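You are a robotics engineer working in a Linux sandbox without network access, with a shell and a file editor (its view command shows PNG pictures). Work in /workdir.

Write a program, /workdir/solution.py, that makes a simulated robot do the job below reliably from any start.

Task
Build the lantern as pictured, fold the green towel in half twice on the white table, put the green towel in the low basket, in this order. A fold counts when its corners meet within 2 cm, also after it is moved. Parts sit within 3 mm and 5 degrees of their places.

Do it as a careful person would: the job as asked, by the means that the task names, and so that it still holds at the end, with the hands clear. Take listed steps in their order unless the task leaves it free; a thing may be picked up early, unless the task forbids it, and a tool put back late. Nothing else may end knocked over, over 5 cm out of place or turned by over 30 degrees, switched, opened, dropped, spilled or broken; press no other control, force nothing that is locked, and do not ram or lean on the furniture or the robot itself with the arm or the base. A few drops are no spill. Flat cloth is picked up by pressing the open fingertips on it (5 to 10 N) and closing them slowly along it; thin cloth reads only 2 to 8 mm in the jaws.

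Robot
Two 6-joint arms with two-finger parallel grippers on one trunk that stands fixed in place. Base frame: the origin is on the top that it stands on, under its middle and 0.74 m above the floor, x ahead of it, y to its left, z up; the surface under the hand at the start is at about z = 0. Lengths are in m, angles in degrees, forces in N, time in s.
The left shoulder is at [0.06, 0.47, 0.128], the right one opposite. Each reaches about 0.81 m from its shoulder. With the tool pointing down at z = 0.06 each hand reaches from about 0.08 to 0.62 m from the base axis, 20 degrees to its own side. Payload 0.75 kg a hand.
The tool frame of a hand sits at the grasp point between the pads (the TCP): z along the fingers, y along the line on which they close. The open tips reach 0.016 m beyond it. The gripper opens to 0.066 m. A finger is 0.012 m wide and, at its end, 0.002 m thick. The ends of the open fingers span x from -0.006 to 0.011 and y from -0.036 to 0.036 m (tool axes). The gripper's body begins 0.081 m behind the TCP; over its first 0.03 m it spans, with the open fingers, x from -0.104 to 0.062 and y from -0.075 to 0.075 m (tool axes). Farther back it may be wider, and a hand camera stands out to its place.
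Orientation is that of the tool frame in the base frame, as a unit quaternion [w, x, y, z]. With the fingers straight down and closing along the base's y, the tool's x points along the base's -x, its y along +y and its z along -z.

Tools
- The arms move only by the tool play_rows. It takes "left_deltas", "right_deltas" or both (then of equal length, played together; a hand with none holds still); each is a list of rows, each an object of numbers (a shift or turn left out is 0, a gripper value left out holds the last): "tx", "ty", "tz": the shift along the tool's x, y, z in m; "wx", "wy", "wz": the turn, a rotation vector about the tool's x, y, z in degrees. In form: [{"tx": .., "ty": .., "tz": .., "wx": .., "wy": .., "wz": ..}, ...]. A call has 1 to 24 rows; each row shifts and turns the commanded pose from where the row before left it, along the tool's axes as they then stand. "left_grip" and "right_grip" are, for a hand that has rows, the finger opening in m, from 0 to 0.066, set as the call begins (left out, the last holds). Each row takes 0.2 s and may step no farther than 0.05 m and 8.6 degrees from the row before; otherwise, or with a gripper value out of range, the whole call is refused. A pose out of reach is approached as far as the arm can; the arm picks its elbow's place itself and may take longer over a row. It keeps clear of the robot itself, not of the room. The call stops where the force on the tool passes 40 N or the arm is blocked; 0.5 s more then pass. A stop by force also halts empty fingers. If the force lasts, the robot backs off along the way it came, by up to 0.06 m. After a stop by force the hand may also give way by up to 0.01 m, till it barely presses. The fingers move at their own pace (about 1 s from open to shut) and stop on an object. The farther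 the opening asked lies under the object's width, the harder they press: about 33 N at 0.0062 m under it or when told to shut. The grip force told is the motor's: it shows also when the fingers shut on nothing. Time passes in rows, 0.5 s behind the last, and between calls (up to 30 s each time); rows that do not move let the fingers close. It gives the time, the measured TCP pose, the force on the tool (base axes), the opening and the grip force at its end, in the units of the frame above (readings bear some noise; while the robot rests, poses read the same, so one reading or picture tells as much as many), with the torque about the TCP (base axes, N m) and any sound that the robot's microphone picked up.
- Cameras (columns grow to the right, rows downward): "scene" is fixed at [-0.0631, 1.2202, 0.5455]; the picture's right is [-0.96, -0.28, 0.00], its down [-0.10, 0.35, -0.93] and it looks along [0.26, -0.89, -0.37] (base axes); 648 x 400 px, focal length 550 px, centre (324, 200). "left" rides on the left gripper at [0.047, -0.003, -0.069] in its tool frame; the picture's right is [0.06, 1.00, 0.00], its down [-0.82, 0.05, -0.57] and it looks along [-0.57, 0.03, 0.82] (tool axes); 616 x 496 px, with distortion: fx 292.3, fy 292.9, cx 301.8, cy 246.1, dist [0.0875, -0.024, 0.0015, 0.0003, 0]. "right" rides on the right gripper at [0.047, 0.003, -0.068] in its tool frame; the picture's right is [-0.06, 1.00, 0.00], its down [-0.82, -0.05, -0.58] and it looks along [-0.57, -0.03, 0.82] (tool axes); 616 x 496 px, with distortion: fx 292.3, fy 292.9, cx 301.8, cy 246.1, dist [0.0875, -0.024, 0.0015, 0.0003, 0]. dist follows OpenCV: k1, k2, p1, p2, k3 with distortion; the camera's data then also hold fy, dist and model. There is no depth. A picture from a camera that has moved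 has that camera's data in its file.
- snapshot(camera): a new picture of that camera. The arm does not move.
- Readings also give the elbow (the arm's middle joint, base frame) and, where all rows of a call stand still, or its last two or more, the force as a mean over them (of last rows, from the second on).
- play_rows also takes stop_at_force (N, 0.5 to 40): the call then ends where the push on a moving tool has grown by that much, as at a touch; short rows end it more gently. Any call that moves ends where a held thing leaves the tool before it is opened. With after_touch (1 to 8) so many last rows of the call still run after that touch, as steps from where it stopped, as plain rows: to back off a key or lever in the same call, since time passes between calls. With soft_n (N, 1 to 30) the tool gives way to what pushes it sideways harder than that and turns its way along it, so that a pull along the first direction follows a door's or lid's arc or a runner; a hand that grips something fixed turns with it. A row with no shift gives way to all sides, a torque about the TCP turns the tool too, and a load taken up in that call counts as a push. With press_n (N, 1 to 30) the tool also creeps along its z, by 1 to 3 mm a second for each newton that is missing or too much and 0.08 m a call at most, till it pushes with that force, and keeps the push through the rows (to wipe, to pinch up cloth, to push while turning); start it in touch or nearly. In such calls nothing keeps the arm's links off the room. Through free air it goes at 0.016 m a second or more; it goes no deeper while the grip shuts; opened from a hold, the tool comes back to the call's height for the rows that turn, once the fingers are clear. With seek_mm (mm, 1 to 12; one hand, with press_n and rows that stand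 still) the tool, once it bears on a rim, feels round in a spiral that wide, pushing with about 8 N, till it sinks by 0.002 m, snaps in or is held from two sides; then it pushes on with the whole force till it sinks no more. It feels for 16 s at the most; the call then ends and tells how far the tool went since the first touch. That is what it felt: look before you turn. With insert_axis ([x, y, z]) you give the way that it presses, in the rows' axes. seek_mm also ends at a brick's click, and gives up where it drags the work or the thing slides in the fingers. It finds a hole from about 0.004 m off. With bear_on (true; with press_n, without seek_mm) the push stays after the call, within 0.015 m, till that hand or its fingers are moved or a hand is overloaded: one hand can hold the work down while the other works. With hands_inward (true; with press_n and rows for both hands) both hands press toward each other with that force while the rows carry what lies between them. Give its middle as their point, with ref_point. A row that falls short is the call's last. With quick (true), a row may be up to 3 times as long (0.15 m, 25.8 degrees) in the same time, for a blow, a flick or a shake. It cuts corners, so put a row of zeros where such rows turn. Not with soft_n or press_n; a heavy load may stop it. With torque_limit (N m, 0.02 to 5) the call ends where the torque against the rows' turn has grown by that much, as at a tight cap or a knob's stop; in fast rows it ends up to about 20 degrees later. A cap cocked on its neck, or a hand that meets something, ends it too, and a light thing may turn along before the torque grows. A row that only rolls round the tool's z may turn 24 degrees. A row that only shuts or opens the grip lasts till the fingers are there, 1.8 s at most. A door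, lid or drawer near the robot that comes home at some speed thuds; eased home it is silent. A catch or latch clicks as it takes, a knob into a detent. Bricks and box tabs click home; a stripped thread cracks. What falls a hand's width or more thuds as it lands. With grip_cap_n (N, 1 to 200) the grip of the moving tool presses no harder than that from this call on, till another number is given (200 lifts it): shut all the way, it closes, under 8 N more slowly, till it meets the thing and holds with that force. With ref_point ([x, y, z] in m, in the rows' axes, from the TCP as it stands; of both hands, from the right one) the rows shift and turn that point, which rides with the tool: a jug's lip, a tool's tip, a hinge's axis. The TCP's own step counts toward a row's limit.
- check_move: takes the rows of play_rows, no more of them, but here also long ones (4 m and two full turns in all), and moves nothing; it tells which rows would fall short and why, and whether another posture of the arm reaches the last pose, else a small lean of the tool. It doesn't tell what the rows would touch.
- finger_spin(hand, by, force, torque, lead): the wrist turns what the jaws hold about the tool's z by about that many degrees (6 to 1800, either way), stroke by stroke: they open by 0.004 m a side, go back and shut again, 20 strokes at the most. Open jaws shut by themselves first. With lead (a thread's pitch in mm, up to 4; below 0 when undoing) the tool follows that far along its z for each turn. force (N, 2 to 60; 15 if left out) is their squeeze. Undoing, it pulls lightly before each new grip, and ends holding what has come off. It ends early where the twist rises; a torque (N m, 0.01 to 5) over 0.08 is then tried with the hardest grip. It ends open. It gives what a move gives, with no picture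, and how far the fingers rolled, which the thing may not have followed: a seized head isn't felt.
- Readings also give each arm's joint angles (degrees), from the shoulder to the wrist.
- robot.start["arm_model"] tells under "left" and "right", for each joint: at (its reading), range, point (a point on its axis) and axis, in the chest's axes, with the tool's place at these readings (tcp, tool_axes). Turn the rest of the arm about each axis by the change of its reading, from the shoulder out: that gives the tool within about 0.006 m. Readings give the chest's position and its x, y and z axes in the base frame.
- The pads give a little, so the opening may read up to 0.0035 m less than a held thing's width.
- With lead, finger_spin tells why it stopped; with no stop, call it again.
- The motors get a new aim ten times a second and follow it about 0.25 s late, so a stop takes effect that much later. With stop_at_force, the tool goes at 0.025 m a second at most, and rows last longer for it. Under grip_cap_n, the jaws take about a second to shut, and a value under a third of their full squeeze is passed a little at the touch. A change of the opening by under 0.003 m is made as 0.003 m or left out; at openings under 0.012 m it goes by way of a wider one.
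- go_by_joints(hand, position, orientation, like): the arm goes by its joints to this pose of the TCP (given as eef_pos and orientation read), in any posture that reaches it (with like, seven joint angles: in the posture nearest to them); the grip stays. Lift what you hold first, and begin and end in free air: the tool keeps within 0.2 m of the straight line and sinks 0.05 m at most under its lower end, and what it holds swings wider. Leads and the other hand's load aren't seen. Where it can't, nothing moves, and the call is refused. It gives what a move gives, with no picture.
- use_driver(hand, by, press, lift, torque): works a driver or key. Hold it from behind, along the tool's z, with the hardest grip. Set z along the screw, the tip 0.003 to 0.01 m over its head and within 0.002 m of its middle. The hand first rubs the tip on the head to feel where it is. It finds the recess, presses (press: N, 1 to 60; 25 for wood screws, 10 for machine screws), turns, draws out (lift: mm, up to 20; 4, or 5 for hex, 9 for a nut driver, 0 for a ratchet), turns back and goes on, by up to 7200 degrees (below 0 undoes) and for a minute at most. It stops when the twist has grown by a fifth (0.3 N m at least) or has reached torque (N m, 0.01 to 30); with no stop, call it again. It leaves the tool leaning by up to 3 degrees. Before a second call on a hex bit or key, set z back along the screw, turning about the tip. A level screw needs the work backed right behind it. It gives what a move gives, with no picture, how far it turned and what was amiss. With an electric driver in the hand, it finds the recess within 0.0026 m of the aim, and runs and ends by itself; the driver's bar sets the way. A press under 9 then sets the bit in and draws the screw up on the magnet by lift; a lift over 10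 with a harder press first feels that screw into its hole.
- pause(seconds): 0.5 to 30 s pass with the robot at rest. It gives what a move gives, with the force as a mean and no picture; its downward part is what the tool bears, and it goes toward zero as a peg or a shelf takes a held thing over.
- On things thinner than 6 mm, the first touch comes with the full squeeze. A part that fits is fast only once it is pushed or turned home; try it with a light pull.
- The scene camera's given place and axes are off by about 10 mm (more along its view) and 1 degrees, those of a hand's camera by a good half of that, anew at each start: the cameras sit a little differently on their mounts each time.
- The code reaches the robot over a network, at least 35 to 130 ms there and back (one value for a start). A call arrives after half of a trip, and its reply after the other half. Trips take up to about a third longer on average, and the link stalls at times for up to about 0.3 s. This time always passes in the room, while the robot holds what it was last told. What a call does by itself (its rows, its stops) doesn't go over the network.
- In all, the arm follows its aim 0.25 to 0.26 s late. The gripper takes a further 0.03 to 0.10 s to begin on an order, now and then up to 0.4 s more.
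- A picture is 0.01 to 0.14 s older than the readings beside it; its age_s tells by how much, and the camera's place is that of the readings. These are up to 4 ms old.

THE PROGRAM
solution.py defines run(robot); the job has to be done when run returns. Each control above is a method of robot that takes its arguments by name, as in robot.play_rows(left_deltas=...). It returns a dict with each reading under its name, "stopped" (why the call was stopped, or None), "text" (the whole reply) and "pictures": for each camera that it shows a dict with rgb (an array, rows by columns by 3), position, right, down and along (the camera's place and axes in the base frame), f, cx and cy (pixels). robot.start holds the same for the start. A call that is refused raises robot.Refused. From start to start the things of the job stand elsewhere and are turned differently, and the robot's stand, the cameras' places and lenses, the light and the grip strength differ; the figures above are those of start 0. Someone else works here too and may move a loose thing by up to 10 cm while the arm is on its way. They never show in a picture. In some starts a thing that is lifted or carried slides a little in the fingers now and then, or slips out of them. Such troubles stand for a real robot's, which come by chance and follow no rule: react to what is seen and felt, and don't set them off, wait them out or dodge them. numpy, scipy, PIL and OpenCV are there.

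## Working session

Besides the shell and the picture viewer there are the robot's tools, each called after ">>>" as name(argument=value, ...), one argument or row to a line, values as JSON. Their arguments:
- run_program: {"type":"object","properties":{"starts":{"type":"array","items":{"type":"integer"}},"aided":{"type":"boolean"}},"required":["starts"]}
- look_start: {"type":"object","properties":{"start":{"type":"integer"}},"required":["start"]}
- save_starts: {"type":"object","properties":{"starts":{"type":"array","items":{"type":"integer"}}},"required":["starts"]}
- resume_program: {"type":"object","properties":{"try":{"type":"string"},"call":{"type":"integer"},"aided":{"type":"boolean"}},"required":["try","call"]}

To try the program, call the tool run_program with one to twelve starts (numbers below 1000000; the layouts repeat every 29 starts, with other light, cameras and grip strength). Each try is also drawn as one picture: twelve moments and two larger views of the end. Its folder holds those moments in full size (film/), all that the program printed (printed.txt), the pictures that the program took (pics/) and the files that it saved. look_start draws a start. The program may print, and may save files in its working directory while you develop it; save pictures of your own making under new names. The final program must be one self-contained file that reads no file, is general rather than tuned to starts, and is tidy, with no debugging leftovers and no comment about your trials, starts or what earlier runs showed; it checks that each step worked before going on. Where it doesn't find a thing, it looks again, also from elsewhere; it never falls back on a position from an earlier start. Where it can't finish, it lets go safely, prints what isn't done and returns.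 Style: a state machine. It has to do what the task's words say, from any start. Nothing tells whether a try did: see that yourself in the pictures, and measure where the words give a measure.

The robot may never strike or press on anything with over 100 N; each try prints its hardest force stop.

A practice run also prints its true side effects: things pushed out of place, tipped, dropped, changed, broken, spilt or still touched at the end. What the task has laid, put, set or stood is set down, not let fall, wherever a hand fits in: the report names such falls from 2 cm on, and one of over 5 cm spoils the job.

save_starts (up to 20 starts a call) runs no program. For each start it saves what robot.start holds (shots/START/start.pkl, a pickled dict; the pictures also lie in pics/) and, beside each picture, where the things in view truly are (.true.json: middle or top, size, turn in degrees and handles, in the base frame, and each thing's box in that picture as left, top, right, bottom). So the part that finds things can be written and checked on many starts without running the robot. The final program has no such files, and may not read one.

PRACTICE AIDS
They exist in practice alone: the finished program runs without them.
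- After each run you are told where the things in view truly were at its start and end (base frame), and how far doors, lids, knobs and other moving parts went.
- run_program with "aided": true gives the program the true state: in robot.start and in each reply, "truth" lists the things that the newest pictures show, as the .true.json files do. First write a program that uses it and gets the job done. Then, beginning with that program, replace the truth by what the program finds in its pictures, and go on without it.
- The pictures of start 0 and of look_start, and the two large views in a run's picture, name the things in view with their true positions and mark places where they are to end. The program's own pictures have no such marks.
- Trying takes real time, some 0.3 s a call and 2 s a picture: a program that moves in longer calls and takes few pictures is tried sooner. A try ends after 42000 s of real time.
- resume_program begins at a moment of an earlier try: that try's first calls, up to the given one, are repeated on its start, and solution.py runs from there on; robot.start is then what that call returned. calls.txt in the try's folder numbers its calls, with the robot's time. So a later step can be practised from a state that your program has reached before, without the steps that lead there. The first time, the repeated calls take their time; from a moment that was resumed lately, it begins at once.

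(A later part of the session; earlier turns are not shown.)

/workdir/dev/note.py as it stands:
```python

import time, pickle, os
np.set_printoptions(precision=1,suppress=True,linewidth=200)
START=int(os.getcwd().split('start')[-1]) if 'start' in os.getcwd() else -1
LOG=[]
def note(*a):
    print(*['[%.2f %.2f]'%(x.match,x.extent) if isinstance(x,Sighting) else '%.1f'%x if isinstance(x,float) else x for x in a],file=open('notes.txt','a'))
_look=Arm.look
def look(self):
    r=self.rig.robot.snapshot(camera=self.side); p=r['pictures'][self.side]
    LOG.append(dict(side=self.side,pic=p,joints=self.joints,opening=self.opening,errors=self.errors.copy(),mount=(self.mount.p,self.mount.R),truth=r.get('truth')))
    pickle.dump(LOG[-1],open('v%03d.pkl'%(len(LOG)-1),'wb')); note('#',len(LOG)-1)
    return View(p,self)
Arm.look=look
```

View /workdir/out/m.png

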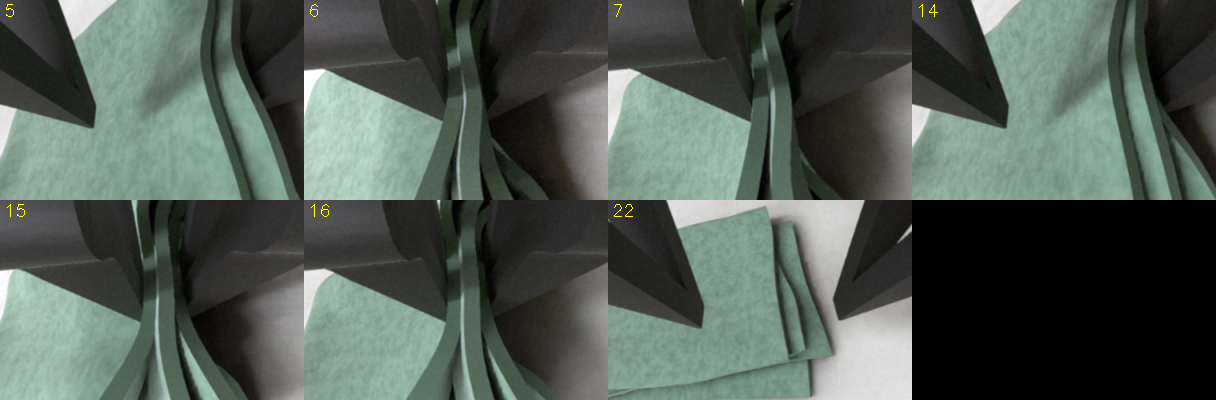

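```bash
cd /workdir; wc -l src/*.py; cat mk.sh; cat dev/cyc4.py; cat src/70_towel.py
```

```text
   105 src/10_geometry.py
   159 src/20_camera.py
   249 src/30_arm.py
   284 src/40_parts.py
   452 src/50_lantern.py
   182 src/60_cloth.py
   461 src/70_towel.py
   168 src/90_job.py
  2060 total
#!/bin/bash
# usage: mk.sh [python lines]  builds the practice solution.py from src/*, the practice hooks and the given lines
cd /workdir; (cat src/*.py dev/note.py dev/hooks.py; for x in "$@"; do if [ -f "$x" ]; then cat "$x"; else echo "$x"; fi; done) > solution.py; python3 -c "import ast;ast.parse(open('/workdir/solution.py').read())" && wc -l solution.py

# repeated carries with a scoop that rises under the edge
def cyc(job,cl=0.7,s0=80,o=55,a=32,L=42,path=((18,0),(24,25),(45,28)),z=42,D=40,l=35,r=1,eye=0,stop=0,basket=False):
    T=job.towel; H=T.hands; arm=T.right; path=np.reshape(path,(-1,3))
    T.look_over(); S=T.spread; H.park(T.left); job.y0=getattr(job,'y0',S.corners[0].tip[1]+0.125)
    p=Pinch(arm,S.turn+90,-90,-a*MM,o*MM); k=S.corners[0]; o*=MM
    H.reach(arm,tips_at(at_height(k.tip,0.08)+p.along*0.01-p.across*0.02,p.axes(16)),o)
    view=arm.look(); k=find_corner(view,Corner(at_height(k.tip,level(2)),k.inward),0.035,uppermost=False) or k
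    edge=at_height(k.tip,0)+p.across*p.aside
    def low(d,h,s=0,op=o,nod=None):
        pose=Pose(R=p.axes(L,p.nod if nod is None else nod)); return pose.shifted(edge+p.along*d*MM+UP*h*MM-p.across*s*MM-(2*pose.outward(TIPS)-p.fingertip(pose,op)))
    p.nod=min([n for n in range(-30,31,3) if at_ease(arm,low(-5,0,s0,nod=n),low(-5,30,s0,nod=n),low(*path[-1],nod=n))],key=abs)
    R=p.axes(L,p.nod); arm.move(low(-5,25,s0)); spot=low(-5,0,s0).outward(TIPS)
    t=H.touch(arm,spot,R,o); edge[2]+=t-spot[2]+cl*MM; arm.move(low(-5,0,s0),free=False); note('pinch',p.nod,(t-spot[2])/MM)
    for d,h,s in path:
        arm.move(low(d,h,s),step=0.005,free=False); note('at',(arm.tips-low(d,h,s).outward(TIPS))/MM,arm.force)
        if eye: arm.look(); tr(job,'') if 0 else 0
    for op in (0.035,0.02,0):
        try: arm.play(arm.line(low(*path[-1],op=op or 0.012),step=0.005)+[None]*(1 if op else 3),op,free=False)
        except Slip: pass
    note('shut',arm.opening/MM)
    tr(job,'')
    if eye: arm.look()
    if not stop:
        H.carry({arm:[(at_height(arm.tips,h)+p.along*i,p.axes(le,p.nod),rows) for i,h,le,rows in ((0.025,0.075,30,5),(0.075,0.22,12,8),(0.075,0.33,12,4))]},3,free=True)
        turn=H.basket.turn if basket else 90
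        F=H.basket.frame if basket else Pose(np.array([0.272,job.y0,-0.004]),about_z(90)); q=Pinch(arm,turn,-90,0,0); c=S.depth/2-abs(p.aside)
        d=D*MM; e=-0.075 if basket else -0.095
        H.carry({arm:[(F.outward(np.array([x,c*s,h])),q.axes(le),rows) for x,s,h,rows,le in (
            (0.04+d,0.25,0.33,6,12),(0.13+d,0.25,0.235,7,12),(0.09+d,0.3,0.195,4,12),(0.01+d,0.5,0.115,6,12),(-0.06+d,0.75,max(0.055,z*MM),5,l),(-0.095+d,0.75,z*MM,3,l),(e,0.75,z*MM,1+D//10,l))]},0)
    tr(job,'')
    if eye and not stop: arm.look()
    if r==0: H.release(arm,opening=0.05,away=UP*0.1)
    if r==1: H.release(arm,opening=0.04,away=-arm.target.R[:,2]*0.07)
    tr(job,'')
def cycles(job):
    tr(job,'')
    for v in VARIANTS:
        note('== cyc',str(v).replace(' ',''),'call',job.rig.robot.n,'real 0')
        try: cyc(job,**v)
        except Trouble as t: note('TROUBLE',t); break
        if np.ptp(LAST[0][:,:2],axis=0).max()>0.06: break
def _pick(job): cycles(job); job.in_basket=True; return 'finish'
Job.pick_up_towel=_pick


# ---------------------------------------------------------------- handling the towel

LOOKOUTS = [(0.35, 0.1, 0.0), (0.35, -0.2, 0.0), (0.35, -0.45, 0.0), (0.35, 0.35, 0.0)]
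INSET = 0.018                              # how far from its tip the fingers take a corner
CORNER_OPENING = 0.058
# How far the hands aim beyond their goals and beside them. The inner layers of the second fold come out longer
# than the outer ones; the first fold is laid aside by half of that, so that both pairs of corners share it.
FIRST_AIM, SECOND_AIM = {"left": (0.021, 0.005), "right": (0.028, 0.008)}, {"left": (0.015, -0.004)}
ASIDE = [0.05, -0.04]
SCOOP = {1: 0, 2: 1, 4: 1}
EMPTY = 0.001                              # fingers that shut farther than this hold no cloth


def within_reach(arm, tips, R):
    """The hand with its fingertips at a point, leaning away from the shoulder as far as that takes."""
    for lean in range(0, 61):
        pose = tips_at(tips, turned(direction(arm.bearing(tips) - 90) * lean) @ R)
        joints = arm.joints_for(pose)
        if joints is not None and joints[2] > 36:
            return pose
    raise Trouble(f"the {arm.side} hand cannot reach {tips.round(3)}")


def at_ease(arm, *poses):
    """Whether the arm reaches these poses with some way left in every joint."""
    joints = [arm.joints_for(pose, margin=4) for pose in poses]
    return all(q is not None and q[2] > 36 for q in joints)


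def track(arm, stops):
    """Rows that take the fingertips through these (point, axes, number of rows)."""
    last, path = Pose(arm.target.outward(TIPS), arm.target.R), []
    for point, R, count in stops:
        goal = Pose(point, within_reach(arm, point, R).R)
        between = [last.toward(goal, (i + 1) / count) for i in range(count)]
        path += [arm.needs(within_reach(arm, pose.p, pose.R)) for pose in between]
        last = goal
    return path


def rise_angle(layers, opening):
    """The lean at which one fingertip stands on the table and the other on so many layers."""
    return np.degrees(np.arcsin(layers * 0.0035 / opening))


class Pinch:
    """A hand's hold on an edge of the towel: the outer finger stands on the table beside it, the inner one on the cloth."""

    def __init__(self, arm, inward, facing, aside, opening):
        self.arm, self.inward, self.opening = arm, inward, opening
        self.along, self.across = direction(inward), direction(inward + 90)
        self.facing = facing               # where the camera looks, from the inward heading
        self.aside = aside                 # how far the hold is from the corner, along `across`
        self.depth = opening - 0.005       # how far from the edge the inner finger stands
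        self.nod = 0.0

    def axes(self, lean, nod=0.0):
        """The hand with its fingertips leaning inward, and by `nod` the way that the camera looks."""
        return turned(-self.across * lean) @ hand_axes(self.inward + self.facing, nod)

    def fingertip(self, pose, opening):
        """The tip of the inner finger."""
        return pose.outward(TIPS) + pose.R[:, 1] * np.sign(pose.R[:, 1] @ self.along) * opening / 2


class Hands:
    """What the two hands can do with cloth: look at it, slide it, take it, carry it and let it go."""

    def __init__(self, rig, lantern):
        self.rig, self.left, self.right = rig, rig.left, rig.right
        self.lantern, self.basket = lantern, None
        self.paths, self.summit = {}, 0    # the carry under way, and the row from which it goes on rather than back

    def other(self, arm):
        return self.right if arm is self.left else self.left

    def nearer_arm(self, point):
        return self.left if point[1] > 0 else self.right

    def room(self, arm, pose, opening=OPEN):
        """How far the hand in this pose stays from the other hand, the lantern, the trunk, the basket and the table's back."""
        points, others = pose.outward(hand_hull(opening)), self.other(arm).target.outward(hand_hull(0.0))
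        posts = np.array([(*self.lantern[:2], FOOT.radius, SEAT[CROWN] + CROWN.height), (0, 0, 0.05, 0.5)])
        return min(np.linalg.norm(points[:, None] - others, axis=2).min() - 0.025, clearance(points, posts),
                   self.basket.clearance(points) - 0.004, (0.545 + 0.3 * points[:, 2] - points[:, 0]).min())

    def reach(self, arm, pose, opening=OPEN):
        """Goes to a pose over the lantern and the basket, or just over the towel if it is near."""
        arm.travel(pose, 0.07 if length((arm.target.p - pose.p)[:2]) < 0.08 else 0.15, opening)

    def park(self, arm):
        bearing = -35 if arm is self.left else 35
        pose = Pose(at_height(arm.shoulder + direction(bearing) * 0.2, 0.22), hand_axes(bearing))
        if length(arm.target.p - pose.p) > 0.02:
            arm.travel(pose, 0.15, OPEN)

    def camera_over(self, arm, spot, yaw, height, lean=0):
        """The hand with its camera at this height and the spot in the part of the picture that the fingers leave free."""
        for lean in range(lean, 50, 2):
            R = hand_axes(yaw, lean)
            eye = at_height(spot, height) - direction(yaw) * height * np.tan(np.radians(lean + 14))
            pose = Pose(eye - R @ arm.mount.p, R)
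            if arm.reaches(pose) and arm.needs(pose)[2] > 34:
                return pose
        raise Trouble(f"the {arm.side} hand cannot look at {spot.round(3)}")

    def look_at(self, spot):
        arm = self.nearer_arm(spot)
        self.park(self.other(arm))
        arm.travel(self.camera_over(arm, spot, arm.bearing(spot), 0.32), 0.15, OPEN)
        return arm.look()

    def inspect(self, arm, corner, slack=0.035):
        """Looks closely at a corner of the towel; gives that of the uppermost layer and that of the outline."""
        ways = []
        for aside in (0, -20, 20, -40, 40, -60, 60):
            for lean in (14, 6):
                try:
                    pose = self.camera_over(arm, corner.tip, corner.inward + aside, 0.165, lean)
                except Trouble:
                    continue
                ways += [pose] if self.room(arm, pose) > 0.015 else []
        self.reach(arm, ways[0] if ways else self.camera_over(arm, corner.tip, arm.bearing(corner.tip), 0.2))
        view = arm.look()
        lowest = Corner(at_height(corner.tip, level(1)), corner.inward)
        return find_corner(view, corner, slack), find_corner(view, lowest, slack, uppermost=False)

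    def settle(self, arm, point, R, opening=None):
        """Brings the fingertips to rest at a point in free air, from above."""
        for attempt in range(5):
            arm.play(arm.ease_down(tips_at(point, R), 0.005), opening)
            if length(arm.tips - point) < 0.0012:
                break

    def touch(self, arm, point, R, opening=None):
        """Lowers the fingertips till they bear on something near this point; gives their height."""
        self.settle(arm, point + UP * 0.013, R, opening)
        for height in point[2] + np.arange(0.003, -0.016, -0.0015):
            arm.move(tips_at(at_height(point, height), R), step=0.003, free=False)
            if arm.tips[2] > height + 0.002:
                return arm.tips[2]
        raise Trouble("the fingers find nothing to rest on")

    def slide(self, grip, goal, turn, layers):
        """Slides and turns the towel by pressing the open fingertips on it."""
        def poses(yaw, lean, z):
            return [tips_at(at_height(grip + (goal - grip) * share, z), hand_axes(yaw + turn * share, lean)) for share in np.linspace(0, 1, 7)]

        ways = [(lean + abs(wrapped(yaw + turn / 2 - arm.bearing(grip))) / 10, arm, yaw, lean)
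                for arm in (self.left, self.right) for yaw in heading(goal - grip) + np.array([0, 180]) for lean in range(0, 46, 3)
                if at_ease(arm, *poses(yaw, lean, 0.0), *poses(yaw, lean, 0.06))]
        if not ways:
            raise Trouble("the towel is out of reach")
        _, arm, yaw, lean = min(ways, key=lambda way: way[0])
        self.park(self.other(arm))
        self.reach(arm, poses(yaw, lean, 0.06)[0])
        height = self.touch(arm, at_height(grip, layers * LAYER), hand_axes(yaw, lean)) - 0.0035
        arm.move(*poses(yaw, lean, height), step=0.008, free=False)
        note("slid", arm.side, lean, grip / MM, (goal - grip) / MM, turn, (arm.tips - goal) / MM, arm.force)
        arm.move(arm.target.shifted(UP * 0.05), step=0.01)

    def way_to(self, arm, corner):
        """The hand's axes for a corner: the fingers close across it, and lean only along it."""
        ways = []
        for half_turn in (0, 180):
            for skew in range(-15, 16, 5):
                for lean in range(-21, 46, 3):
                    poses = [tips_at(corner.inset(INSET) + UP * z, hand_axes(corner.inward + half_turn + skew, lean)) for z in (0, 0.05)]
                    if at_ease(arm, *poses):
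                        room = min(0.02, *(self.room(arm, pose, CORNER_OPENING) for pose in poses))
                        awkward = abs(lean) * (2 if lean < 0 else 1) + 1.5 * abs(skew) + half_turn / 10 + abs(arm.needs(poses[0])[5]) / 10
                        ways += [(awkward - 2 * room / MM, poses[0].R, room, half_turn, skew, lean)] if room > 0 else []
        if not ways:
            raise Trouble("a corner of the towel is out of reach")
        note("way", arm.side, *min(ways, key=lambda way: way[0])[2:])
        return min(ways, key=lambda way: way[0])[1]

    def take(self, arm, corner, below=0):
        """Takes a corner from above: one that lies within the towel, or one with so many layers right under it."""
        for attempt in range(2):
            R = self.way_to(arm, corner)
            self.reach(arm, tips_at(corner.inset(INSET) + UP * 0.05, R))
            guess, corner = corner, find_corner(arm.look(), corner, 0.04)
            if corner is None:
                raise Trouble("a corner of the towel is not where it was")
            if length(corner.tip - guess.tip) < 0.025 and abs(wrapped(corner.inward - guess.inward)) < 15:
                break
        place, beside = corner.inset(INSET), at_height(corner.inset(-0.025), 0)
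        under = self.touch(arm, beside if below else at_height(place, LAYER), R, CORNER_OPENING) + below * LAYER
        self.settle(arm, at_height(place, under + 0.02), R)
        for height in under + np.array([0.0045, 0.0032, 0.002]):       # the fingers shut just clear of the cloth below
            path = arm.line(tips_at(at_height(place, height + 0.0005), R), step=0.002)
            arm.play([None] * 3 * (arm.opening < 0.02) + path, CORNER_OPENING, free=False)
            if arm.tips[2] > height + 0.0005:
                arm.move(arm.target.shifted(UP * (height - arm.tips[2])), step=0.0015, free=False)
            at = arm.tips - at_height(place, under)
            arm.hold_still(5, grip=0)
            note("take", arm.side, "touch", under / MM, "shut", at / MM, "lean", 180 - Pose(R=R).tilt(), "w", arm.opening / MM)
            if arm.opening > EMPTY:
                return corner
        raise Trouble("the fingers have missed the towel")

    def straddle(self, pinch, corner, layers):
        """Sets the open fingers astride the edge beside a corner and presses them down."""
        arm, height = pinch.arm, level((layers + 1) // 2)
        leans = [rise_angle(layers, opening) for opening in (pinch.opening, 0.006 + 0.004 * layers)]
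        for attempt in range(2):
            lookout = at_height(corner.tip, 0.08) + pinch.across * np.clip(pinch.aside, -0.02, 0.02) + pinch.along * 0.01
< truncated lines 268-284 >
... 1]) < 0.008) & (np.abs(rim[:, 0]) < 0.02), 0]
        edge += pinch.along * (rim.mean() - 0.001 if len(rim) else 0.0)
        middle = edge + pinch.along * (pinch.depth - pinch.opening / 2)
        touch = self.touch(arm, middle + UP * layers * 0.002, R, pinch.opening)
        give = 0.007 * length((middle - arm.shoulder)[:2])             # the arm is the softer the farther it reaches
        arm.move(tips_at(at_height(middle, touch - give), R), step=0.002, free=False)
        pinch.depth, pinch.aside = (arm.tips - edge) @ pinch.along + pinch.opening / 2, (arm.tips - corner.tip) @ pinch.across
        note("pinch", arm.side, "off", (edge - corner.tip) @ pinch.along / MM, "touch", touch / MM, "a", pinch.depth / MM, "side", pinch.aside / MM, arm.force)

    def shut(self, pinches, layers):
        """Shuts the fingers in stages. The inner one pins the layers, the outer one scoops along the table."""
        pins = {pinch: pinch.fingertip(pinch.arm.target, pinch.opening) for pinch in pinches}
        narrowest = 0.006 + 0.004 * layers
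        for opening in [*np.linspace(pinches[0].opening, narrowest, 4)[1:], 0] if SCOOP[layers] else []:
            for attempt in range(3):
                paths = {}
                for pinch, pin in pins.items():
                    pose = Pose(R=pinch.axes(rise_angle(layers, max(opening, narrowest)), pinch.nod))
                    pose = pose.shifted(pin - pinch.fingertip(pose, opening or 0.003 * layers))
                    paths[pinch.arm] = pinch.arm.line(pose, step=0.007) + [None] * (1 if opening else 3)
                try:
                    self.rig.play(paths, dict.fromkeys(paths, opening), free=False)
                    note("stage", *[(a.opening / MM, a.force[2], (a.tips - a.target.outward(TIPS))[2] / MM) and "%.0f:F%.0f:h%.1f" % (a.opening / MM, a.force[2], (a.tips - a.target.outward(TIPS))[2] / MM) for a in paths])
                    break
                except Slip:               # the loose cloth between the fingers comes and goes
                    continue
        if not SCOOP[layers]:
            self.rig.play({p.arm: [None] * 5 for p in pinches}, {p.arm: 0 for p in pinches}, free=False)
        note("shut", *[pinch.arm.opening / MM for pinch in pinches])
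        if any(pinch.arm.opening < EMPTY * layers ** 1.3 for pinch in pinches):
            raise Trouble("the fingers have missed the towel")

    def carry(self, stops, summit, free=False):
        """Moves the hands together through their stops; after so many of these there is no way back."""
        self.paths = {arm: [arm.aim] + track(arm, stops[arm]) for arm in stops}
        self.summit = sum(stop[2] for stop in next(iter(stops.values()))[:summit])
        note("room", *[min(self.room(a, a.true_pose(q), 0.005) for q in p[len(p) // 2:]) / MM for a, p in self.paths.items()])
        self.rig.play({arm: path[1:] for arm, path in self.paths.items()}, {}, free=free)
        note("carried", *[(arm.tips - stops[arm][-1][0]) / MM for arm in stops], *[arm.opening / MM for arm in stops])
        self.paths = {}

    def release(self, *arms, opening=0.04, away=UP * 0.05):
        self.rig.play({arm: [None] * 4 for arm in arms}, {arm: opening for arm in arms}, free=False)
        self.rig.play({arm: track(arm, [(arm.target.outward(TIPS) + away, arm.target.R, 5)]) for arm in arms}, {})

    def let_go(self):
        """Ends a carry that was cut short, at its nearer end, and opens the hands there."""
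        paths, self.paths = self.paths, {}
        if any(EMPTY < arm.opening < 0.03 for arm in paths):
            row = int(np.mean([np.abs(np.array(path) - arm.joints).sum(1).argmin() for arm, path in paths.items()]))
            self.rig.play({arm: path[row:] if row > self.summit else path[row:0:-1] for arm, path in paths.items()}, {}, free=False)
        shut = [arm for arm in (self.left, self.right) if arm.opening < 0.03]
        if shut:
            self.release(*shut)


class Towel:
    """The towel's part of the job. The first fold goes from far to near, the second from left to right."""

    def __init__(self, rig, lantern):
        self.hands, self.left, self.right = Hands(rig, lantern), rig.left, rig.right; self.rig = rig
        self.spread = None                 # the towel as last seen
        self.size = None                   # of the open towel
        self.folds = 0
        self.goals = {}                    # the corners on which each hand has laid its own
        self.tops = {}                     # and its own, as they were seen to lie there
        self.pinch = None                  # the hold by which the folded towel is carried

    def find_basket(self):
        hands, views = self.hands, []
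        for spot in sorted(np.array(LOOKOUTS), key=lambda spot: spot[1]):
            views.append(hands.look_at(spot))
            basket = find_basket(views, spot, 3)
            if basket:
                views += [hands.look_at(basket.middle + direction(basket.turn) * end) for end in (-0.12, 0.06)]
                basket = find_basket(views, basket.middle, 4, basket.turn + np.arange(-9, 9.1, 1))
            if basket:
                hands.basket = basket
                return
        raise Trouble("the basket is not in sight")

    def look_over(self):
        """Looks till the towel's whole outline has been seen, and tells from its size how often it is folded."""
        views, spots = [], ([self.spread.middle] if self.spread else []) + list(np.array(LOOKOUTS))
        while spots and len(views) < 10:
            views.append(self.hands.look_at(spots.pop(0)))
            spread = Spread(views, level(min(self.folds + 1, 2)))
            if spread.area > 0.01 and len(spread.unseen) < 8:
                self.spread = spread.measure()
                self.size = self.size or spread.depth * spread.width
                self.folds = int(np.clip(round(np.log2(self.size / (spread.depth * spread.width))), 0, 2))
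                note("spread", self.folds, spread.area * 1e4, spread.middle[:2] / MM, spread.turn, *[c.tip[:2] / MM for c in spread.corners])
                return spread
            if spread.area > 0.01:
                crowd = (np.linalg.norm(spread.unseen[:, None] - spread.unseen, axis=2) < 0.1).sum(1)
                spots.insert(0, at_height(spread.unseen[crowd.argmax()], 0))
        raise Trouble("the towel is not wholly in sight")

    def flaps(self):
        """The corners that lie turned over on the open towel, each with the place where it belongs."""
        flaps = [(self.spread.flap(corner), corner.tip) for corner in self.spread.corners]
        return [(flap, place) for flap, place in flaps if flap]

    def turn_back(self, corners, below=0):
        """Each hand takes a corner and lays it out flat at its place."""
        stops = {}
        for arm, (corner, place) in corners.items():
            start = self.hands.take(arm, corner, below).tip
            way, half, R = unit(at_height(place - start, 0)), length(place - start) / 2, arm.target.R
            stops[arm] = [(at_height(start + way * (half - 0.015), max(half - 0.025, 0.035)), R, 6 + 3 * below),
                          (at_height(place - way * min(0.065, 0.8 * half), 0.035), turned(np.cross(UP, way) * 15) @ R, 7 + 3 * below)]
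        self.hands.carry(stops, 1)
        self.hands.release(*stops)

    def open_flap(self):
        corner, place = self.flaps()[-1]
        arm = self.left if place[1] > self.spread.middle[1] else self.right
        self.hands.park(self.hands.other(arm))
        self.turn_back({arm: (corner, place)})

    def open_fold(self):
        spread = self.spread
        back = direction(spread.turn) * 2 * spread.depth if self.folds == 1 else direction(spread.turn + 90) * 2 * spread.width
        self.turn_back({arm: (top, top.tip + back + unit(back) * 0.04) for arm, top in self.tops.items()}, self.folds)

    def place(self):
        """Where the towel's middle should lie for the next step: in reach, and clear of the basket and the lantern."""
        basket, half = self.hands.basket, self.spread.width / 2
        rim = basket.frame.outward(np.array([[-1, 1, 0], [1, 1, 0]]) * [basket.LENGTH / 2, basket.WIDTH / 2, 0])[:, 1].max()
        right_end = max(min(-0.16, self.hands.lantern[1] - 0.11 - 2 * half), rim + 0.1)
        return np.array([(0.325, 0.275, 0.275)[self.folds], right_end + half, 0.0])

    def out_of_place(self):
        off = np.abs(self.place() - self.spread.middle)[:2]
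        return (off > ((0.015, 0.015), (0.045, 0.025), (0.07, 0.05))[self.folds]).any() or abs(self.spread.turn) > (8, 12, 25)[self.folds]

    def slide(self):
        place, middle, turn = self.place(), self.spread.middle, -self.spread.turn
        way = place - middle
        if length(way) < 0.03 and abs(turn) > 5:                   # it is turned by drawing one end aside
            way = direction(self.spread.turn + 90) * np.sign(way[1])
        grip = middle if self.folds == 2 else self.spread.leading_spot(way, 0.038)
        self.hands.slide(grip, place + about_z(turn) @ (grip - middle), turn, 2 ** self.folds)
        self.spread.middle = place

    def fold(self, pinches, corners, goals, span, aim, lean):
        """Pinches an edge beside its corners, lifts it upright, sights the goals again and lays it down on them."""
        hands, layers = self.hands, 2 ** self.folds
        for pinch, corner in zip(pinches, corners):
            hands.straddle(pinch, corner, layers)
        arms, rows = [pinch.arm for pinch in pinches], int(span / 0.035)
        hands.shut(pinches, layers); tr(self, '')
        self.goals = {pinch.arm: Corner(goal.tip - pinch.along * pinch.opening / 3 * (1 - SCOOP[layers]), goal.inward) for pinch, goal in zip(pinches, goals)}

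        def stop(pinch, height, lean, rows, back=0.0, nod=0.0):
            """The fingertips with so much of the cloth hanging from them, the rest lying where it belongs."""
            height = min(height, span / 2 - pinch.depth)
            place = (at_height(self.goals[pinch.arm].tip, height + 0.002 + 0.006 * layers) + pinch.across * (pinch.aside + aim[pinch.arm.side][1])
                     + pinch.along * (aim[pinch.arm.side][0] - pinch.depth - height - back))
            return place, pinch.axes(lean, nod), rows

        hands.carry({pinch.arm: [(at_height(pinch.arm.tips, 0.025) + pinch.along * 0.015, pinch.arm.target.R, 3),
                                 stop(pinch, span, 12, rows, 0.01, -12 * self.folds)] for pinch in pinches}, 2, free=True)
        for pinch in pinches:
            expected = self.goals[pinch.arm]
            goal = self.goals[pinch.arm] = find_corner(pinch.arm.look(), expected, 0.04, uppermost=False) or expected
            note("goal", pinch.arm.side, (goal.tip - expected.tip)[:2] / MM)
        hands.carry({pinch.arm: [stop(pinch, span, 10, 2), stop(pinch, 0.05, -0.6 * lean, rows),
                                 stop(pinch, 0.015 + 0.005 * layers, -lean, 5)] for pinch in pinches}, 0)
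        hands.release(*arms, opening=0.03, away=pinches[0].along * 0.04 + UP * 0.035)

    def fold_once(self):
        near_right, far_right, far_left, near_left = self.spread.corners
        inward = self.spread.turn + 180
        pinches = [Pinch(self.right, inward, -90, -0.018, 0.045), Pinch(self.left, inward, 90, 0.018, 0.045)]
        self.fold(pinches, (far_right, far_left), (near_right, near_left), self.spread.depth, FIRST_AIM, 35)

    def fold_twice(self):
        near_right, _, _, near_left = self.spread.corners
        self.hands.park(self.right)
        self.fold([Pinch(self.left, self.spread.turn - 90, 90, ASIDE[0], 0.055)], [near_left], [near_right], self.spread.width, SECOND_AIM, 10)

    def misfit(self):
        """How far the uppermost corners lie from those below; one that doesn't show is taken to lie where it was sighted."""
        near_right, _, _, near_left = self.spread.corners
        corners = {self.right: near_right, self.left: near_left} if self.folds == 1 else {self.left: near_right}
        self.hands.park(self.right)
        gaps, self.tops = [], {}
        for arm, corner in corners.items():
            top, outline = self.hands.inspect(arm, Corner(at_height(corner.tip, level(2 * self.folds)), corner.inward))
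            if top is None or outline is None:
                raise Trouble("a corner of the fold is not to be seen")
            self.tops[arm] = top
            gaps += [length((top.tip - lower.tip)[:2]) for lower in (outline, self.goals.get(arm, outline))]
            note("misfit", arm.side, (top.tip - outline.tip)[:2] / MM, (top.tip - self.goals.get(arm, outline).tip)[:2] / MM)
        self.goals = {}
        return max(gaps)

    def pick_up(self):
        """Takes all four layers by their open end, beside the corners, and lifts them till they hang free."""
        hands, arm = self.hands, self.right
        hands.park(self.left)
        self.pinch = pinch = Pinch(arm, self.spread.turn + 90, -90, ASIDE[1], OPEN)
        hands.straddle(pinch, self.spread.corners[0], 4)
        hands.shut([pinch], 4); tr(self, '')
        hands.carry({arm: [(at_height(arm.tips, z) + pinch.along * inward, pinch.axes(lean, pinch.nod), rows)
                           for inward, z, lean, rows in ((0.025, 0.065, 30, 5), (0.075, 0.22, 12, 8), (0.075, 0.33, 12, 4))]}, 3, free=True)

    def lay_in(self):
        """Sights the basket again, lets the towel's lower end down at its far end and draws the rest toward the near end."""
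        hands, arm = self.hands, self.right
        centred = self.spread.depth / 2 + self.pinch.aside

        def over_basket(x, y, z, rows):
            return hands.basket.frame.outward(np.array([x, y, z])), Pinch(arm, hands.basket.turn, -90, 0, 0).axes(12), rows

        views = []
        for x, y, rows in ((0.0, 0.13, 16), (0.08, 0.06, 4), (-0.08, 0.06, 5)):
            hands.carry({arm: [over_basket(x, y, 0.33, rows)]}, 0, free=True)
            views.append(arm.look())
            seen = find_basket(views, hands.basket.middle, 4, hands.basket.turn + np.arange(-30, 31, 1.5))
            if seen:
                hands.basket = seen if length(seen.middle - hands.basket.middle) > 0.015 else hands.basket
                break
        hands.carry({arm: [over_basket(x, centred * share, z, rows) for x, share, z, rows in (
            (0.04, 0.25, 0.33, 6), (0.13, 0.25, 0.235, 7), (0.09, 0.3, 0.195, 4), (0.01, 0.5, 0.115, 6), (-0.08, 0.75, 0.04, 6),
            (-0.095, 0.75, 0.024, 3))]}, 0); tr(self, '')
        hands.release(arm, opening=0.05, away=UP * 0.1)

    def lies_in_basket(self):
        basket = self.hands.basket
        spread = Spread([self.hands.look_at(basket.middle + direction(basket.turn) * end) for end in (-0.1, 0.04)], 0.025)
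        beyond = np.abs(basket.frame.inward(np.pad(spread.rim, ((0, 0), (0, 1))))[:, :2]) - [basket.LENGTH / 2, basket.WIDTH / 2]
        note("inside", spread.area * 1e4, beyond.max(0) / MM)
        return spread.area > 0.02 and beyond.max() < 0.008
```

```bash
cd /workdir; cat src/30_arm.py src/90_job.py
```

```text
# ---------------------------------------------------------------- arms

UPPER_ARM, FOREARM, HAND = np.array([0.05955, 0.0, 0.3]), 0.3, 0.1998
JOINT_LIMITS = np.array([[-172, -100, 22, -100, 12, -170], [172, 67, 174, 100, 122, 170]])
ELBOW_LIMIT = -0.575                                       # there may be a wall on the right
FRICTION = np.array([0.17, 0.17, 0.4, 0.2, 0.22, 0.15])    # how far each joint trails its command, degrees
SHOULDER_FRICTION, SHOULDER_SAG = 1.1, 2.45                # more of it, and sag, for each metre of reach
STILL = dict.fromkeys(("tx", "ty", "tz", "wx", "wy", "wz"), 0.0)
OPEN = 0.066
TIPS = np.array([0.0025, 0.0, 0.016])                      # between the fingertips, tool frame


def tips_at(point, R):
    return Pose(point - R @ TIPS, R)


class Arm:
    """One arm: its kinematics, its calibration and its moves. Poses are true poses unless named otherwise."""

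    def __init__(self, rig, side):
        self.rig, self.side = rig, side
        start = rig.robot.start
        self.shoulder = np.add(start["arm_model"][side]["point"][1], start["chest position"])
        self.errors = np.zeros(12)         # joint offsets; shift and turn of the hand on the wrist (mm, degrees)
        self.tint = np.ones(3)             # the white table as this hand's camera shows it
        self.read(start)
        picture = start["pictures"][side]
        axes = Rotation.from_matrix(np.c_[picture["right"], picture["down"], picture["along"]]).as_matrix()
        self.mount = self.read_pose.inverse() * Pose(picture["position"], axes)
        self.restart()

    def read(self, reply):
        w, x, y, z = reply[self.side + "_orientation"]
        self.read_pose = Pose(reply[self.side + "_eef_pos"], Rotation.from_quat([x, y, z, w]).as_matrix())
        self.joints = self.solve(self.read_pose, stretch=True)
        self.opening = reply[self.side + "_gripper_width"]
        self.force = np.array(reply[self.side + "_ft_force"])

    def chain(self, joints):
        upper = about_z(joints[0]) @ about_y(joints[1])
        fore = upper @ about_y(joints[2])
        R = fore @ about_z(joints[3]) @ about_y(joints[4]) @ about_z(joints[5])
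        return Pose(self.shoulder + upper @ UPPER_ARM + fore[:, 2] * FOREARM + R[:, 2] * HAND, R)

    def solve(self, pose, stretch=False):
        """Joint angles, elbow up, for a pose as the arm reads it; None beyond its reach."""
        wrist = pose.p - pose.R[:, 2] * HAND - self.shoulder
        upper, skew = length(UPPER_ARM), np.arctan2(UPPER_ARM[0], UPPER_ARM[2])
        cosine = (wrist @ wrist - upper ** 2 - FOREARM ** 2) / (2 * upper * FOREARM)
        if abs(cosine) > 1 and not stretch:
            return None
        bend = np.arccos(np.clip(cosine, -1, 1))
        lift = (np.arctan2(length(wrist[:2]), wrist[2]) - skew
                - np.arctan2(FOREARM * np.sin(bend), upper + FOREARM * np.cos(bend)))
        waist, lift, elbow = heading(wrist), np.degrees(lift), np.degrees(bend + skew)
        M = (about_z(waist) @ about_y(lift + elbow)).T @ pose.R
        return np.array([waist, lift, elbow, heading(M[:, 2]), np.degrees(np.arccos(np.clip(M[2, 2], -1, 1))),
                         heading([-M[2, 0], M[2, 1]])])

    def true_pose(self, joints, errors=None):
        errors = self.errors if errors is None else errors
        return self.chain(joints + errors[:6]) * Pose.of(errors[6:])

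    def joints_for(self, pose, margin=0.0):
        """The readings at which the hand truly has this pose; None where it cannot."""
        joints = self.solve(pose * Pose.of(self.errors[6:]).inverse())
        if joints is None:
            return None
        joints = joints - self.errors[:6]
        elbow = self.shoulder + about_z(joints[0]) @ about_y(joints[1]) @ UPPER_ARM
        free = (JOINT_LIMITS[0] + margin < joints).all() and (joints < JOINT_LIMITS[1] - margin).all() and elbow[1] > ELBOW_LIMIT
        return joints if free else None

    def reaches(self, *poses):
        return all(self.joints_for(pose) is not None for pose in poses)

    @property
    def pose(self):
        return self.true_pose(self.joints)

    @property
    def tips(self):
        return self.pose.outward(TIPS)

    @property
    def target(self):
        return self.true_pose(self.aim)

    def bearing(self, point):
        return heading(np.asarray(point)[:2] - self.shoulder[:2])

    def needs(self, pose):
        joints = self.joints_for(pose)
        if joints is None:
            raise Trouble(f"the {self.side} hand cannot reach {pose.p.round(3)}")
        return joints

    def swing(self, pose, pace=1.0, start=None):
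        """Joint angles, row by row, of an arc about the shoulder to this pose."""
        start, goal = self.aim if start is None else start, self.needs(pose)
        first, last = (self.chain(np.r_[0, q[1:]]).p - self.shoulder for q in (start, goal))
        travel = length(last - first) + np.radians(abs(goal[0] - start[0])) * max(first[0], last[0])
        turn = np.abs(goal - start)
        spin = abs(goal[0] - start[0] - goal[5] + start[5]) + turn[3] + abs((goal - start)[[1, 2, 4]].sum())
        count = int(max(travel / 0.04, spin / 7.5, turn.max() / 12) / pace) + 1
        path = []
        for share in np.linspace(0, 1, count + 1)[1:-1]:
            joints = start + (goal - start) * share
            place = self.shoulder + about_z(joints[0]) @ (first + (last - first) * share)
            path.append(self.solve(Pose(place, self.chain(joints).R), stretch=True))
        return path + [goal]

    def line(self, *poses, step=0.02, start=None):
        """Joint angles, row by row, of straight lines through these poses."""
        start, path = start or self.target, []
        for pose in poses:
            count = int(max(length(pose.p - start.p) / step, length(turn_of(start.R.T @ pose.R)) / 7.5)) + 1
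            path += [self.needs(start.toward(pose, (i + 1) / count)) for i in range(count)]
            start = pose
        return path

    def rows_to(self, joints):
        """Rows to these joint angles; the command leads each joint by its friction."""
        reach = length((self.chain(joints).p - self.shoulder)[:2])
        friction = FRICTION + np.eye(6)[1] * SHOULDER_FRICTION * reach
        self.lead = np.clip(self.lead + 8 * (joints - self.aim), -friction, friction)
        self.aim = joints
        start, goal = self.command, self.chain(joints + self.lead - np.eye(6)[1] * SHOULDER_SAG * (reach - 0.24))
        whole = start.inverse() * goal
        count = int(max(length(whole.p) / 0.049, length(turn_of(whole.R)) / 8.5)) + 1
        rows = []
        for i in range(count):
            pose = start.toward(goal, (i + 1) / count)
            step = self.command.inverse() * pose
            shift, turn = step.p.round(4), turn_of(step.R).round(2)       # as finely as the robot takes them
            rows.append(dict(zip(STILL, map(float, np.r_[shift, turn]))))
            self.command = self.command * Pose(shift, turned(turn))
        return rows

    def restart(self):
        """After a stop the robot's command starts afresh from where the hand is."""
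        self.command, self.aim, self.lead, self.trust = self.read_pose, self.joints, np.zeros(6), 1.0

    def follow_press(self):
        """A call with a set push moves the command along the fingers, to somewhat beyond the touch."""
        along = self.read_pose.R[:, 2]
        self.command = self.command.shifted(along * ((self.read_pose.p - self.chain(self.aim).p) @ along + 0.01))
        self.aim, self.trust = self.joints, 1.0

    def learn(self):
        """A hand that has come to rest off its aim in free air tells where the command really is."""
        aim = self.chain(self.aim)
        self.command = aim.toward(self.read_pose, self.trust) * aim.inverse() * self.command
        self.trust = max(0.5, self.trust * 0.7)

    def play(self, path, grip=None, **options):
        return self.rig.play({self: path}, {self: grip}, **options)

    def go(self, pose, grip=None, pace=1.0):
        return self.play(self.swing(pose, pace), grip)

    def move(self, *poses, step=0.02, **options):
        return self.play(self.line(*poses, step=step), **options)

    def hold_still(self, rows, grip=None, **options):
        return self.play([None] * rows, grip, free=False, **options)

    def above(self, pose, height):
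        """The pose with the fingertips raised to this height, drawn in where the reach ends."""
        lifted = pose.shifted(UP * max(0.0, height - pose.outward(TIPS)[2]))
        for inward in np.arange(0, 0.2, 0.01) if lifted.p[2] > pose.p[2] else []:
            drawn_in = lifted.shifted(-direction(self.bearing(pose.p)) * inward)
            if self.reaches(drawn_in) and self.needs(drawn_in)[2] > 32:
                return drawn_in
        return pose

    def rise(self, height):
        """Rows that bring the fingertips up to this height."""
        start = self.target
        top = self.above(start, height)
        return self.line(top, step=0.03) if top.p[2] > start.p[2] + 0.005 else []

    def travel(self, pose, height, grip=None):
        """Goes to a pose with the fingertips at least this high on the way."""
        above = self.above(pose, height)
        path = self.rise(height)
        path += self.swing(above, start=path[-1] if path else None)
        if above.p[2] > pose.p[2]:
            path += self.line(pose, step=0.025, start=above)
        return self.play(path, grip)

    def ease_down(self, pose, drop):
        """Rows that come straight down onto a pose; each joint ends from the same side every time."""
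        top, start = pose.shifted(UP * drop), self.target
        path = self.line(start.shifted(UP * max(0.0, top.p[2] - start.p[2])), top, step=0.008)
        side = np.where(self.needs(pose) - path[-1] < -0.02, -1, 1)
        return path + [path[-1] - side * [0.3, 0, 0, 0.5, 0, 0], path[-1], path[-1]] + self.line(pose, step=0.002, start=top)

    def look(self):
        return View(self.rig.robot.snapshot(camera=self.side)["pictures"][self.side], self)

    def get_to_know_camera(self, views):
        self.mount = find_mount(views, self.mount)
        self.tint = np.median([view.white / view.white[1] for view in views], axis=0)

    def viewpoint(self, place, spot, twist=0.0):
        """The hand at `place` with `spot` in the part of the picture that the fingers leave free."""
        sight = spot - place - UP * 0.06
        lean = np.degrees(np.arctan2(length(sight[:2]) + 0.04, -sight[2])) - 24
        return Pose(place, turned(unit(sight) * twist) @ hand_axes(heading(sight), lean))


class Rig:
    """Both arms and the calls that move them."""

    def __init__(self, robot):
        self.robot = robot
        self.left, self.right = Arm(self, "left"), Arm(self, "right")

    def play(self, paths, grips, free=True, **options):
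        """Plays paths of joint angles together; None is a row that stands still."""
        todo = {arm: list(path) for arm, path in paths.items()}
        while any(todo.values()):
            rows = {arm: [] for arm in todo}
            while any(todo.values()) and max(map(len, rows.values())) < 21:
                for arm, path in todo.items():
                    joints = path.pop(0) if path else None
                    rows[arm] += [STILL] if joints is None else arm.rows_to(joints)
                for some in rows.values():
                    some += [STILL] * (max(map(len, rows.values())) - len(some))
            call = {arm.side + "_deltas": some for arm, some in rows.items()}
            call.update({arm.side + "_grip": float(np.clip(grip, 0, OPEN)) for arm, grip in grips.items() if grip is not None})
            reply = self.robot.play_rows(**call, **options)
            self.left.read(reply)
            self.right.read(reply)
            cut_short = reply["stopped"] or any("out of reach" in key for key in reply)
            for arm in todo:
                if cut_short:
                    arm.restart()
                elif "press_n" in options:
                    arm.follow_press()
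                elif free and not any(todo.values()):
                    arm.learn()
            if reply["stopped"] and "stop_at_force" not in options:
                raise (Slip if "left the tool" in reply["stopped"] else Trouble)(reply["stopped"].split(";")[0])
            if cut_short:
                break
        return reply


# ---------------------------------------------------------------- the job

class Job:
    """The state machine. Each state does one step and names the next; trouble leads to its fallback state."""

    FALLBACK = {"survey": "survey", "place_foot": "put_back", "pick_part": "put_back", "fit_part": "put_back",
                "check_part": "put_back", "put_back": "put_back", "find_basket": "find_basket"}
    PATIENCE = 10                          # setbacks allowed for one part or one fold
    TOLERANCE = {1: 0.02, 2: 0.04}         # how far apart the corners of each fold may seem to lie

    def __init__(self, robot):
        self.rig = Rig(robot)
        self.lantern, self.towel = Lantern(self.rig), None
        self.state, self.setbacks, self.attempts = "survey", 0, 0
        self.parts = list(PARTS)           # still to be put in place
        self.carried = False               # whether the part in turn has been over the lantern
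        self.good_folds, self.in_basket = 0, False

    def step(self):
        try:
            self.state = getattr(self, self.state)()
        except (Trouble, self.rig.robot.Refused) as trouble:
            print(f"{self.state}: {trouble}")
            note("TROUBLE", trouble)
            self.setbacks += 4 if self.state == "survey" else 1
            if self.state == "finish":
                self.state = None
            else:
                self.state = self.FALLBACK.get(self.state, "let_go") if self.setbacks <= self.PATIENCE else "finish"

    def park(self, arm, bearing, reach=0.24):
        arm.travel(Pose(at_height(arm.shoulder + direction(bearing) * reach, 0.24), hand_axes(bearing)), 0.2, OPEN)

    def survey(self):
        self.park(self.rig.right, 40)
        self.lantern.survey()
        self.park(self.rig.left, 0)
        self.lantern.calibrate_other_arm(self.rig.right)
        self.park(self.rig.right, 40)
        return "place_foot"

    def next_part(self):
        self.parts.pop(0)
        self.setbacks, self.carried = 0, False
        return "pick_part" if self.parts else "find_basket"

    def place_foot(self):
        site = self.lantern.site()
        if length((site - self.lantern.places[FOOT])[:2]) > 0.01:
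            self.lantern.pick(FOOT)
            self.lantern.set_down(FOOT, site)
            if not self.lantern.find_foot(self.rig.left.look(), 0.006):
                raise Trouble("the foot does not stand where it was set down")
        return self.next_part()

    def pick_part(self):
        self.lantern.pick(self.parts[0])
        return "fit_part"

    def fit_part(self):
        self.carried = True
        self.lantern.fit(self.parts[0])
        return "check_part"

    def check_part(self):
        self.carried = False
        if not self.lantern.is_seated(self.parts[0]):
            raise Trouble(f"the {self.parts[0].name} does not sit in its place")
        self.lantern.accept(self.parts[0])
        return self.next_part()

    def put_back(self):
        fallen = self.carried and not self.lantern.is_holding()
        self.lantern.put_back(self.parts[0])
        self.carried = fallen
        if self.lantern.foot_lost:
            self.lantern.look_for(FOOT)
        if self.parts[0] is FOOT:
            return "place_foot"
        return "check_part" if fallen else "pick_part"

    def find_basket(self):
        self.towel = self.towel or Towel(self.rig, self.lantern.places[FOOT])
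        self.towel.find_basket()
        return "look_at_towel"

    def look_at_towel(self):
        towel = self.towel
        towel.look_over()
        self.good_folds = min(self.good_folds, towel.folds)
        if towel.folds > self.good_folds:
            return "check_fold"
        if towel.folds == 0 and towel.flaps():
            return "open_flap"
        return "slide_towel" if towel.out_of_place() else ("fold_once", "fold_twice", "pick_up_towel")[towel.folds]

    def attempt(self, action):
        """Does something to the towel, unless that has been tried too often."""
        self.attempts += 1
        if self.attempts > self.PATIENCE:
            self.setbacks = self.PATIENCE
            raise Trouble("the towel does not do as it should")
        action()

    def open_flap(self):
        self.attempt(self.towel.open_flap)
        return "look_at_towel"

    def slide_towel(self):
        self.attempt(self.towel.slide)
        return "look_at_towel"

    def fold_once(self):
        self.attempt(self.towel.fold_once)
        return "look_at_towel"

    def fold_twice(self):
        self.attempt(self.towel.fold_twice)
        return "look_at_towel"

    def check_fold(self):
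        if self.towel.misfit() > self.TOLERANCE[self.towel.folds]:
            print("check_fold: the corners do not meet")
            return "open_fold"
        self.good_folds, self.setbacks, self.attempts = self.towel.folds, 0, 0
        return "slide_towel" if self.towel.out_of_place() else ("fold_twice", "pick_up_towel")[self.good_folds - 1]

    def open_fold(self):
        self.attempt(self.towel.open_fold)
        return "look_at_towel"

    def pick_up_towel(self):
        self.attempt(self.towel.pick_up)
        return "lay_in_basket"

    def lay_in_basket(self):
        self.towel.lay_in()
        return "check_basket"

    def check_basket(self):
        self.in_basket = self.towel.lies_in_basket()
        if not self.in_basket:
            print("check_basket: the towel does not lie within the basket")
        return "finish"

    def let_go(self):
        self.towel.hands.let_go()
        return "look_at_towel"

    def finish(self):
        """Frees both hands, takes them out of the way and tells what is left undone."""
        undone = [f"the lantern's {shape.name} is not in its place" for shape in self.parts]
        undone += ["the towel is not folded twice"] * (self.good_folds < 2) + ["the towel is not in the basket"] * (not self.in_basket)
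        print("Not done: " + "; ".join(undone) if undone else "Done.")
        if self.towel:
            self.towel.hands.let_go()
        elif self.lantern.held is not None:
            self.lantern.put_back(self.parts[0])
        self.park(self.rig.left, -20)
        self.park(self.rig.right, 20)


def run(robot):
    job = Job(robot)
    while job.state:
        job.step()
```

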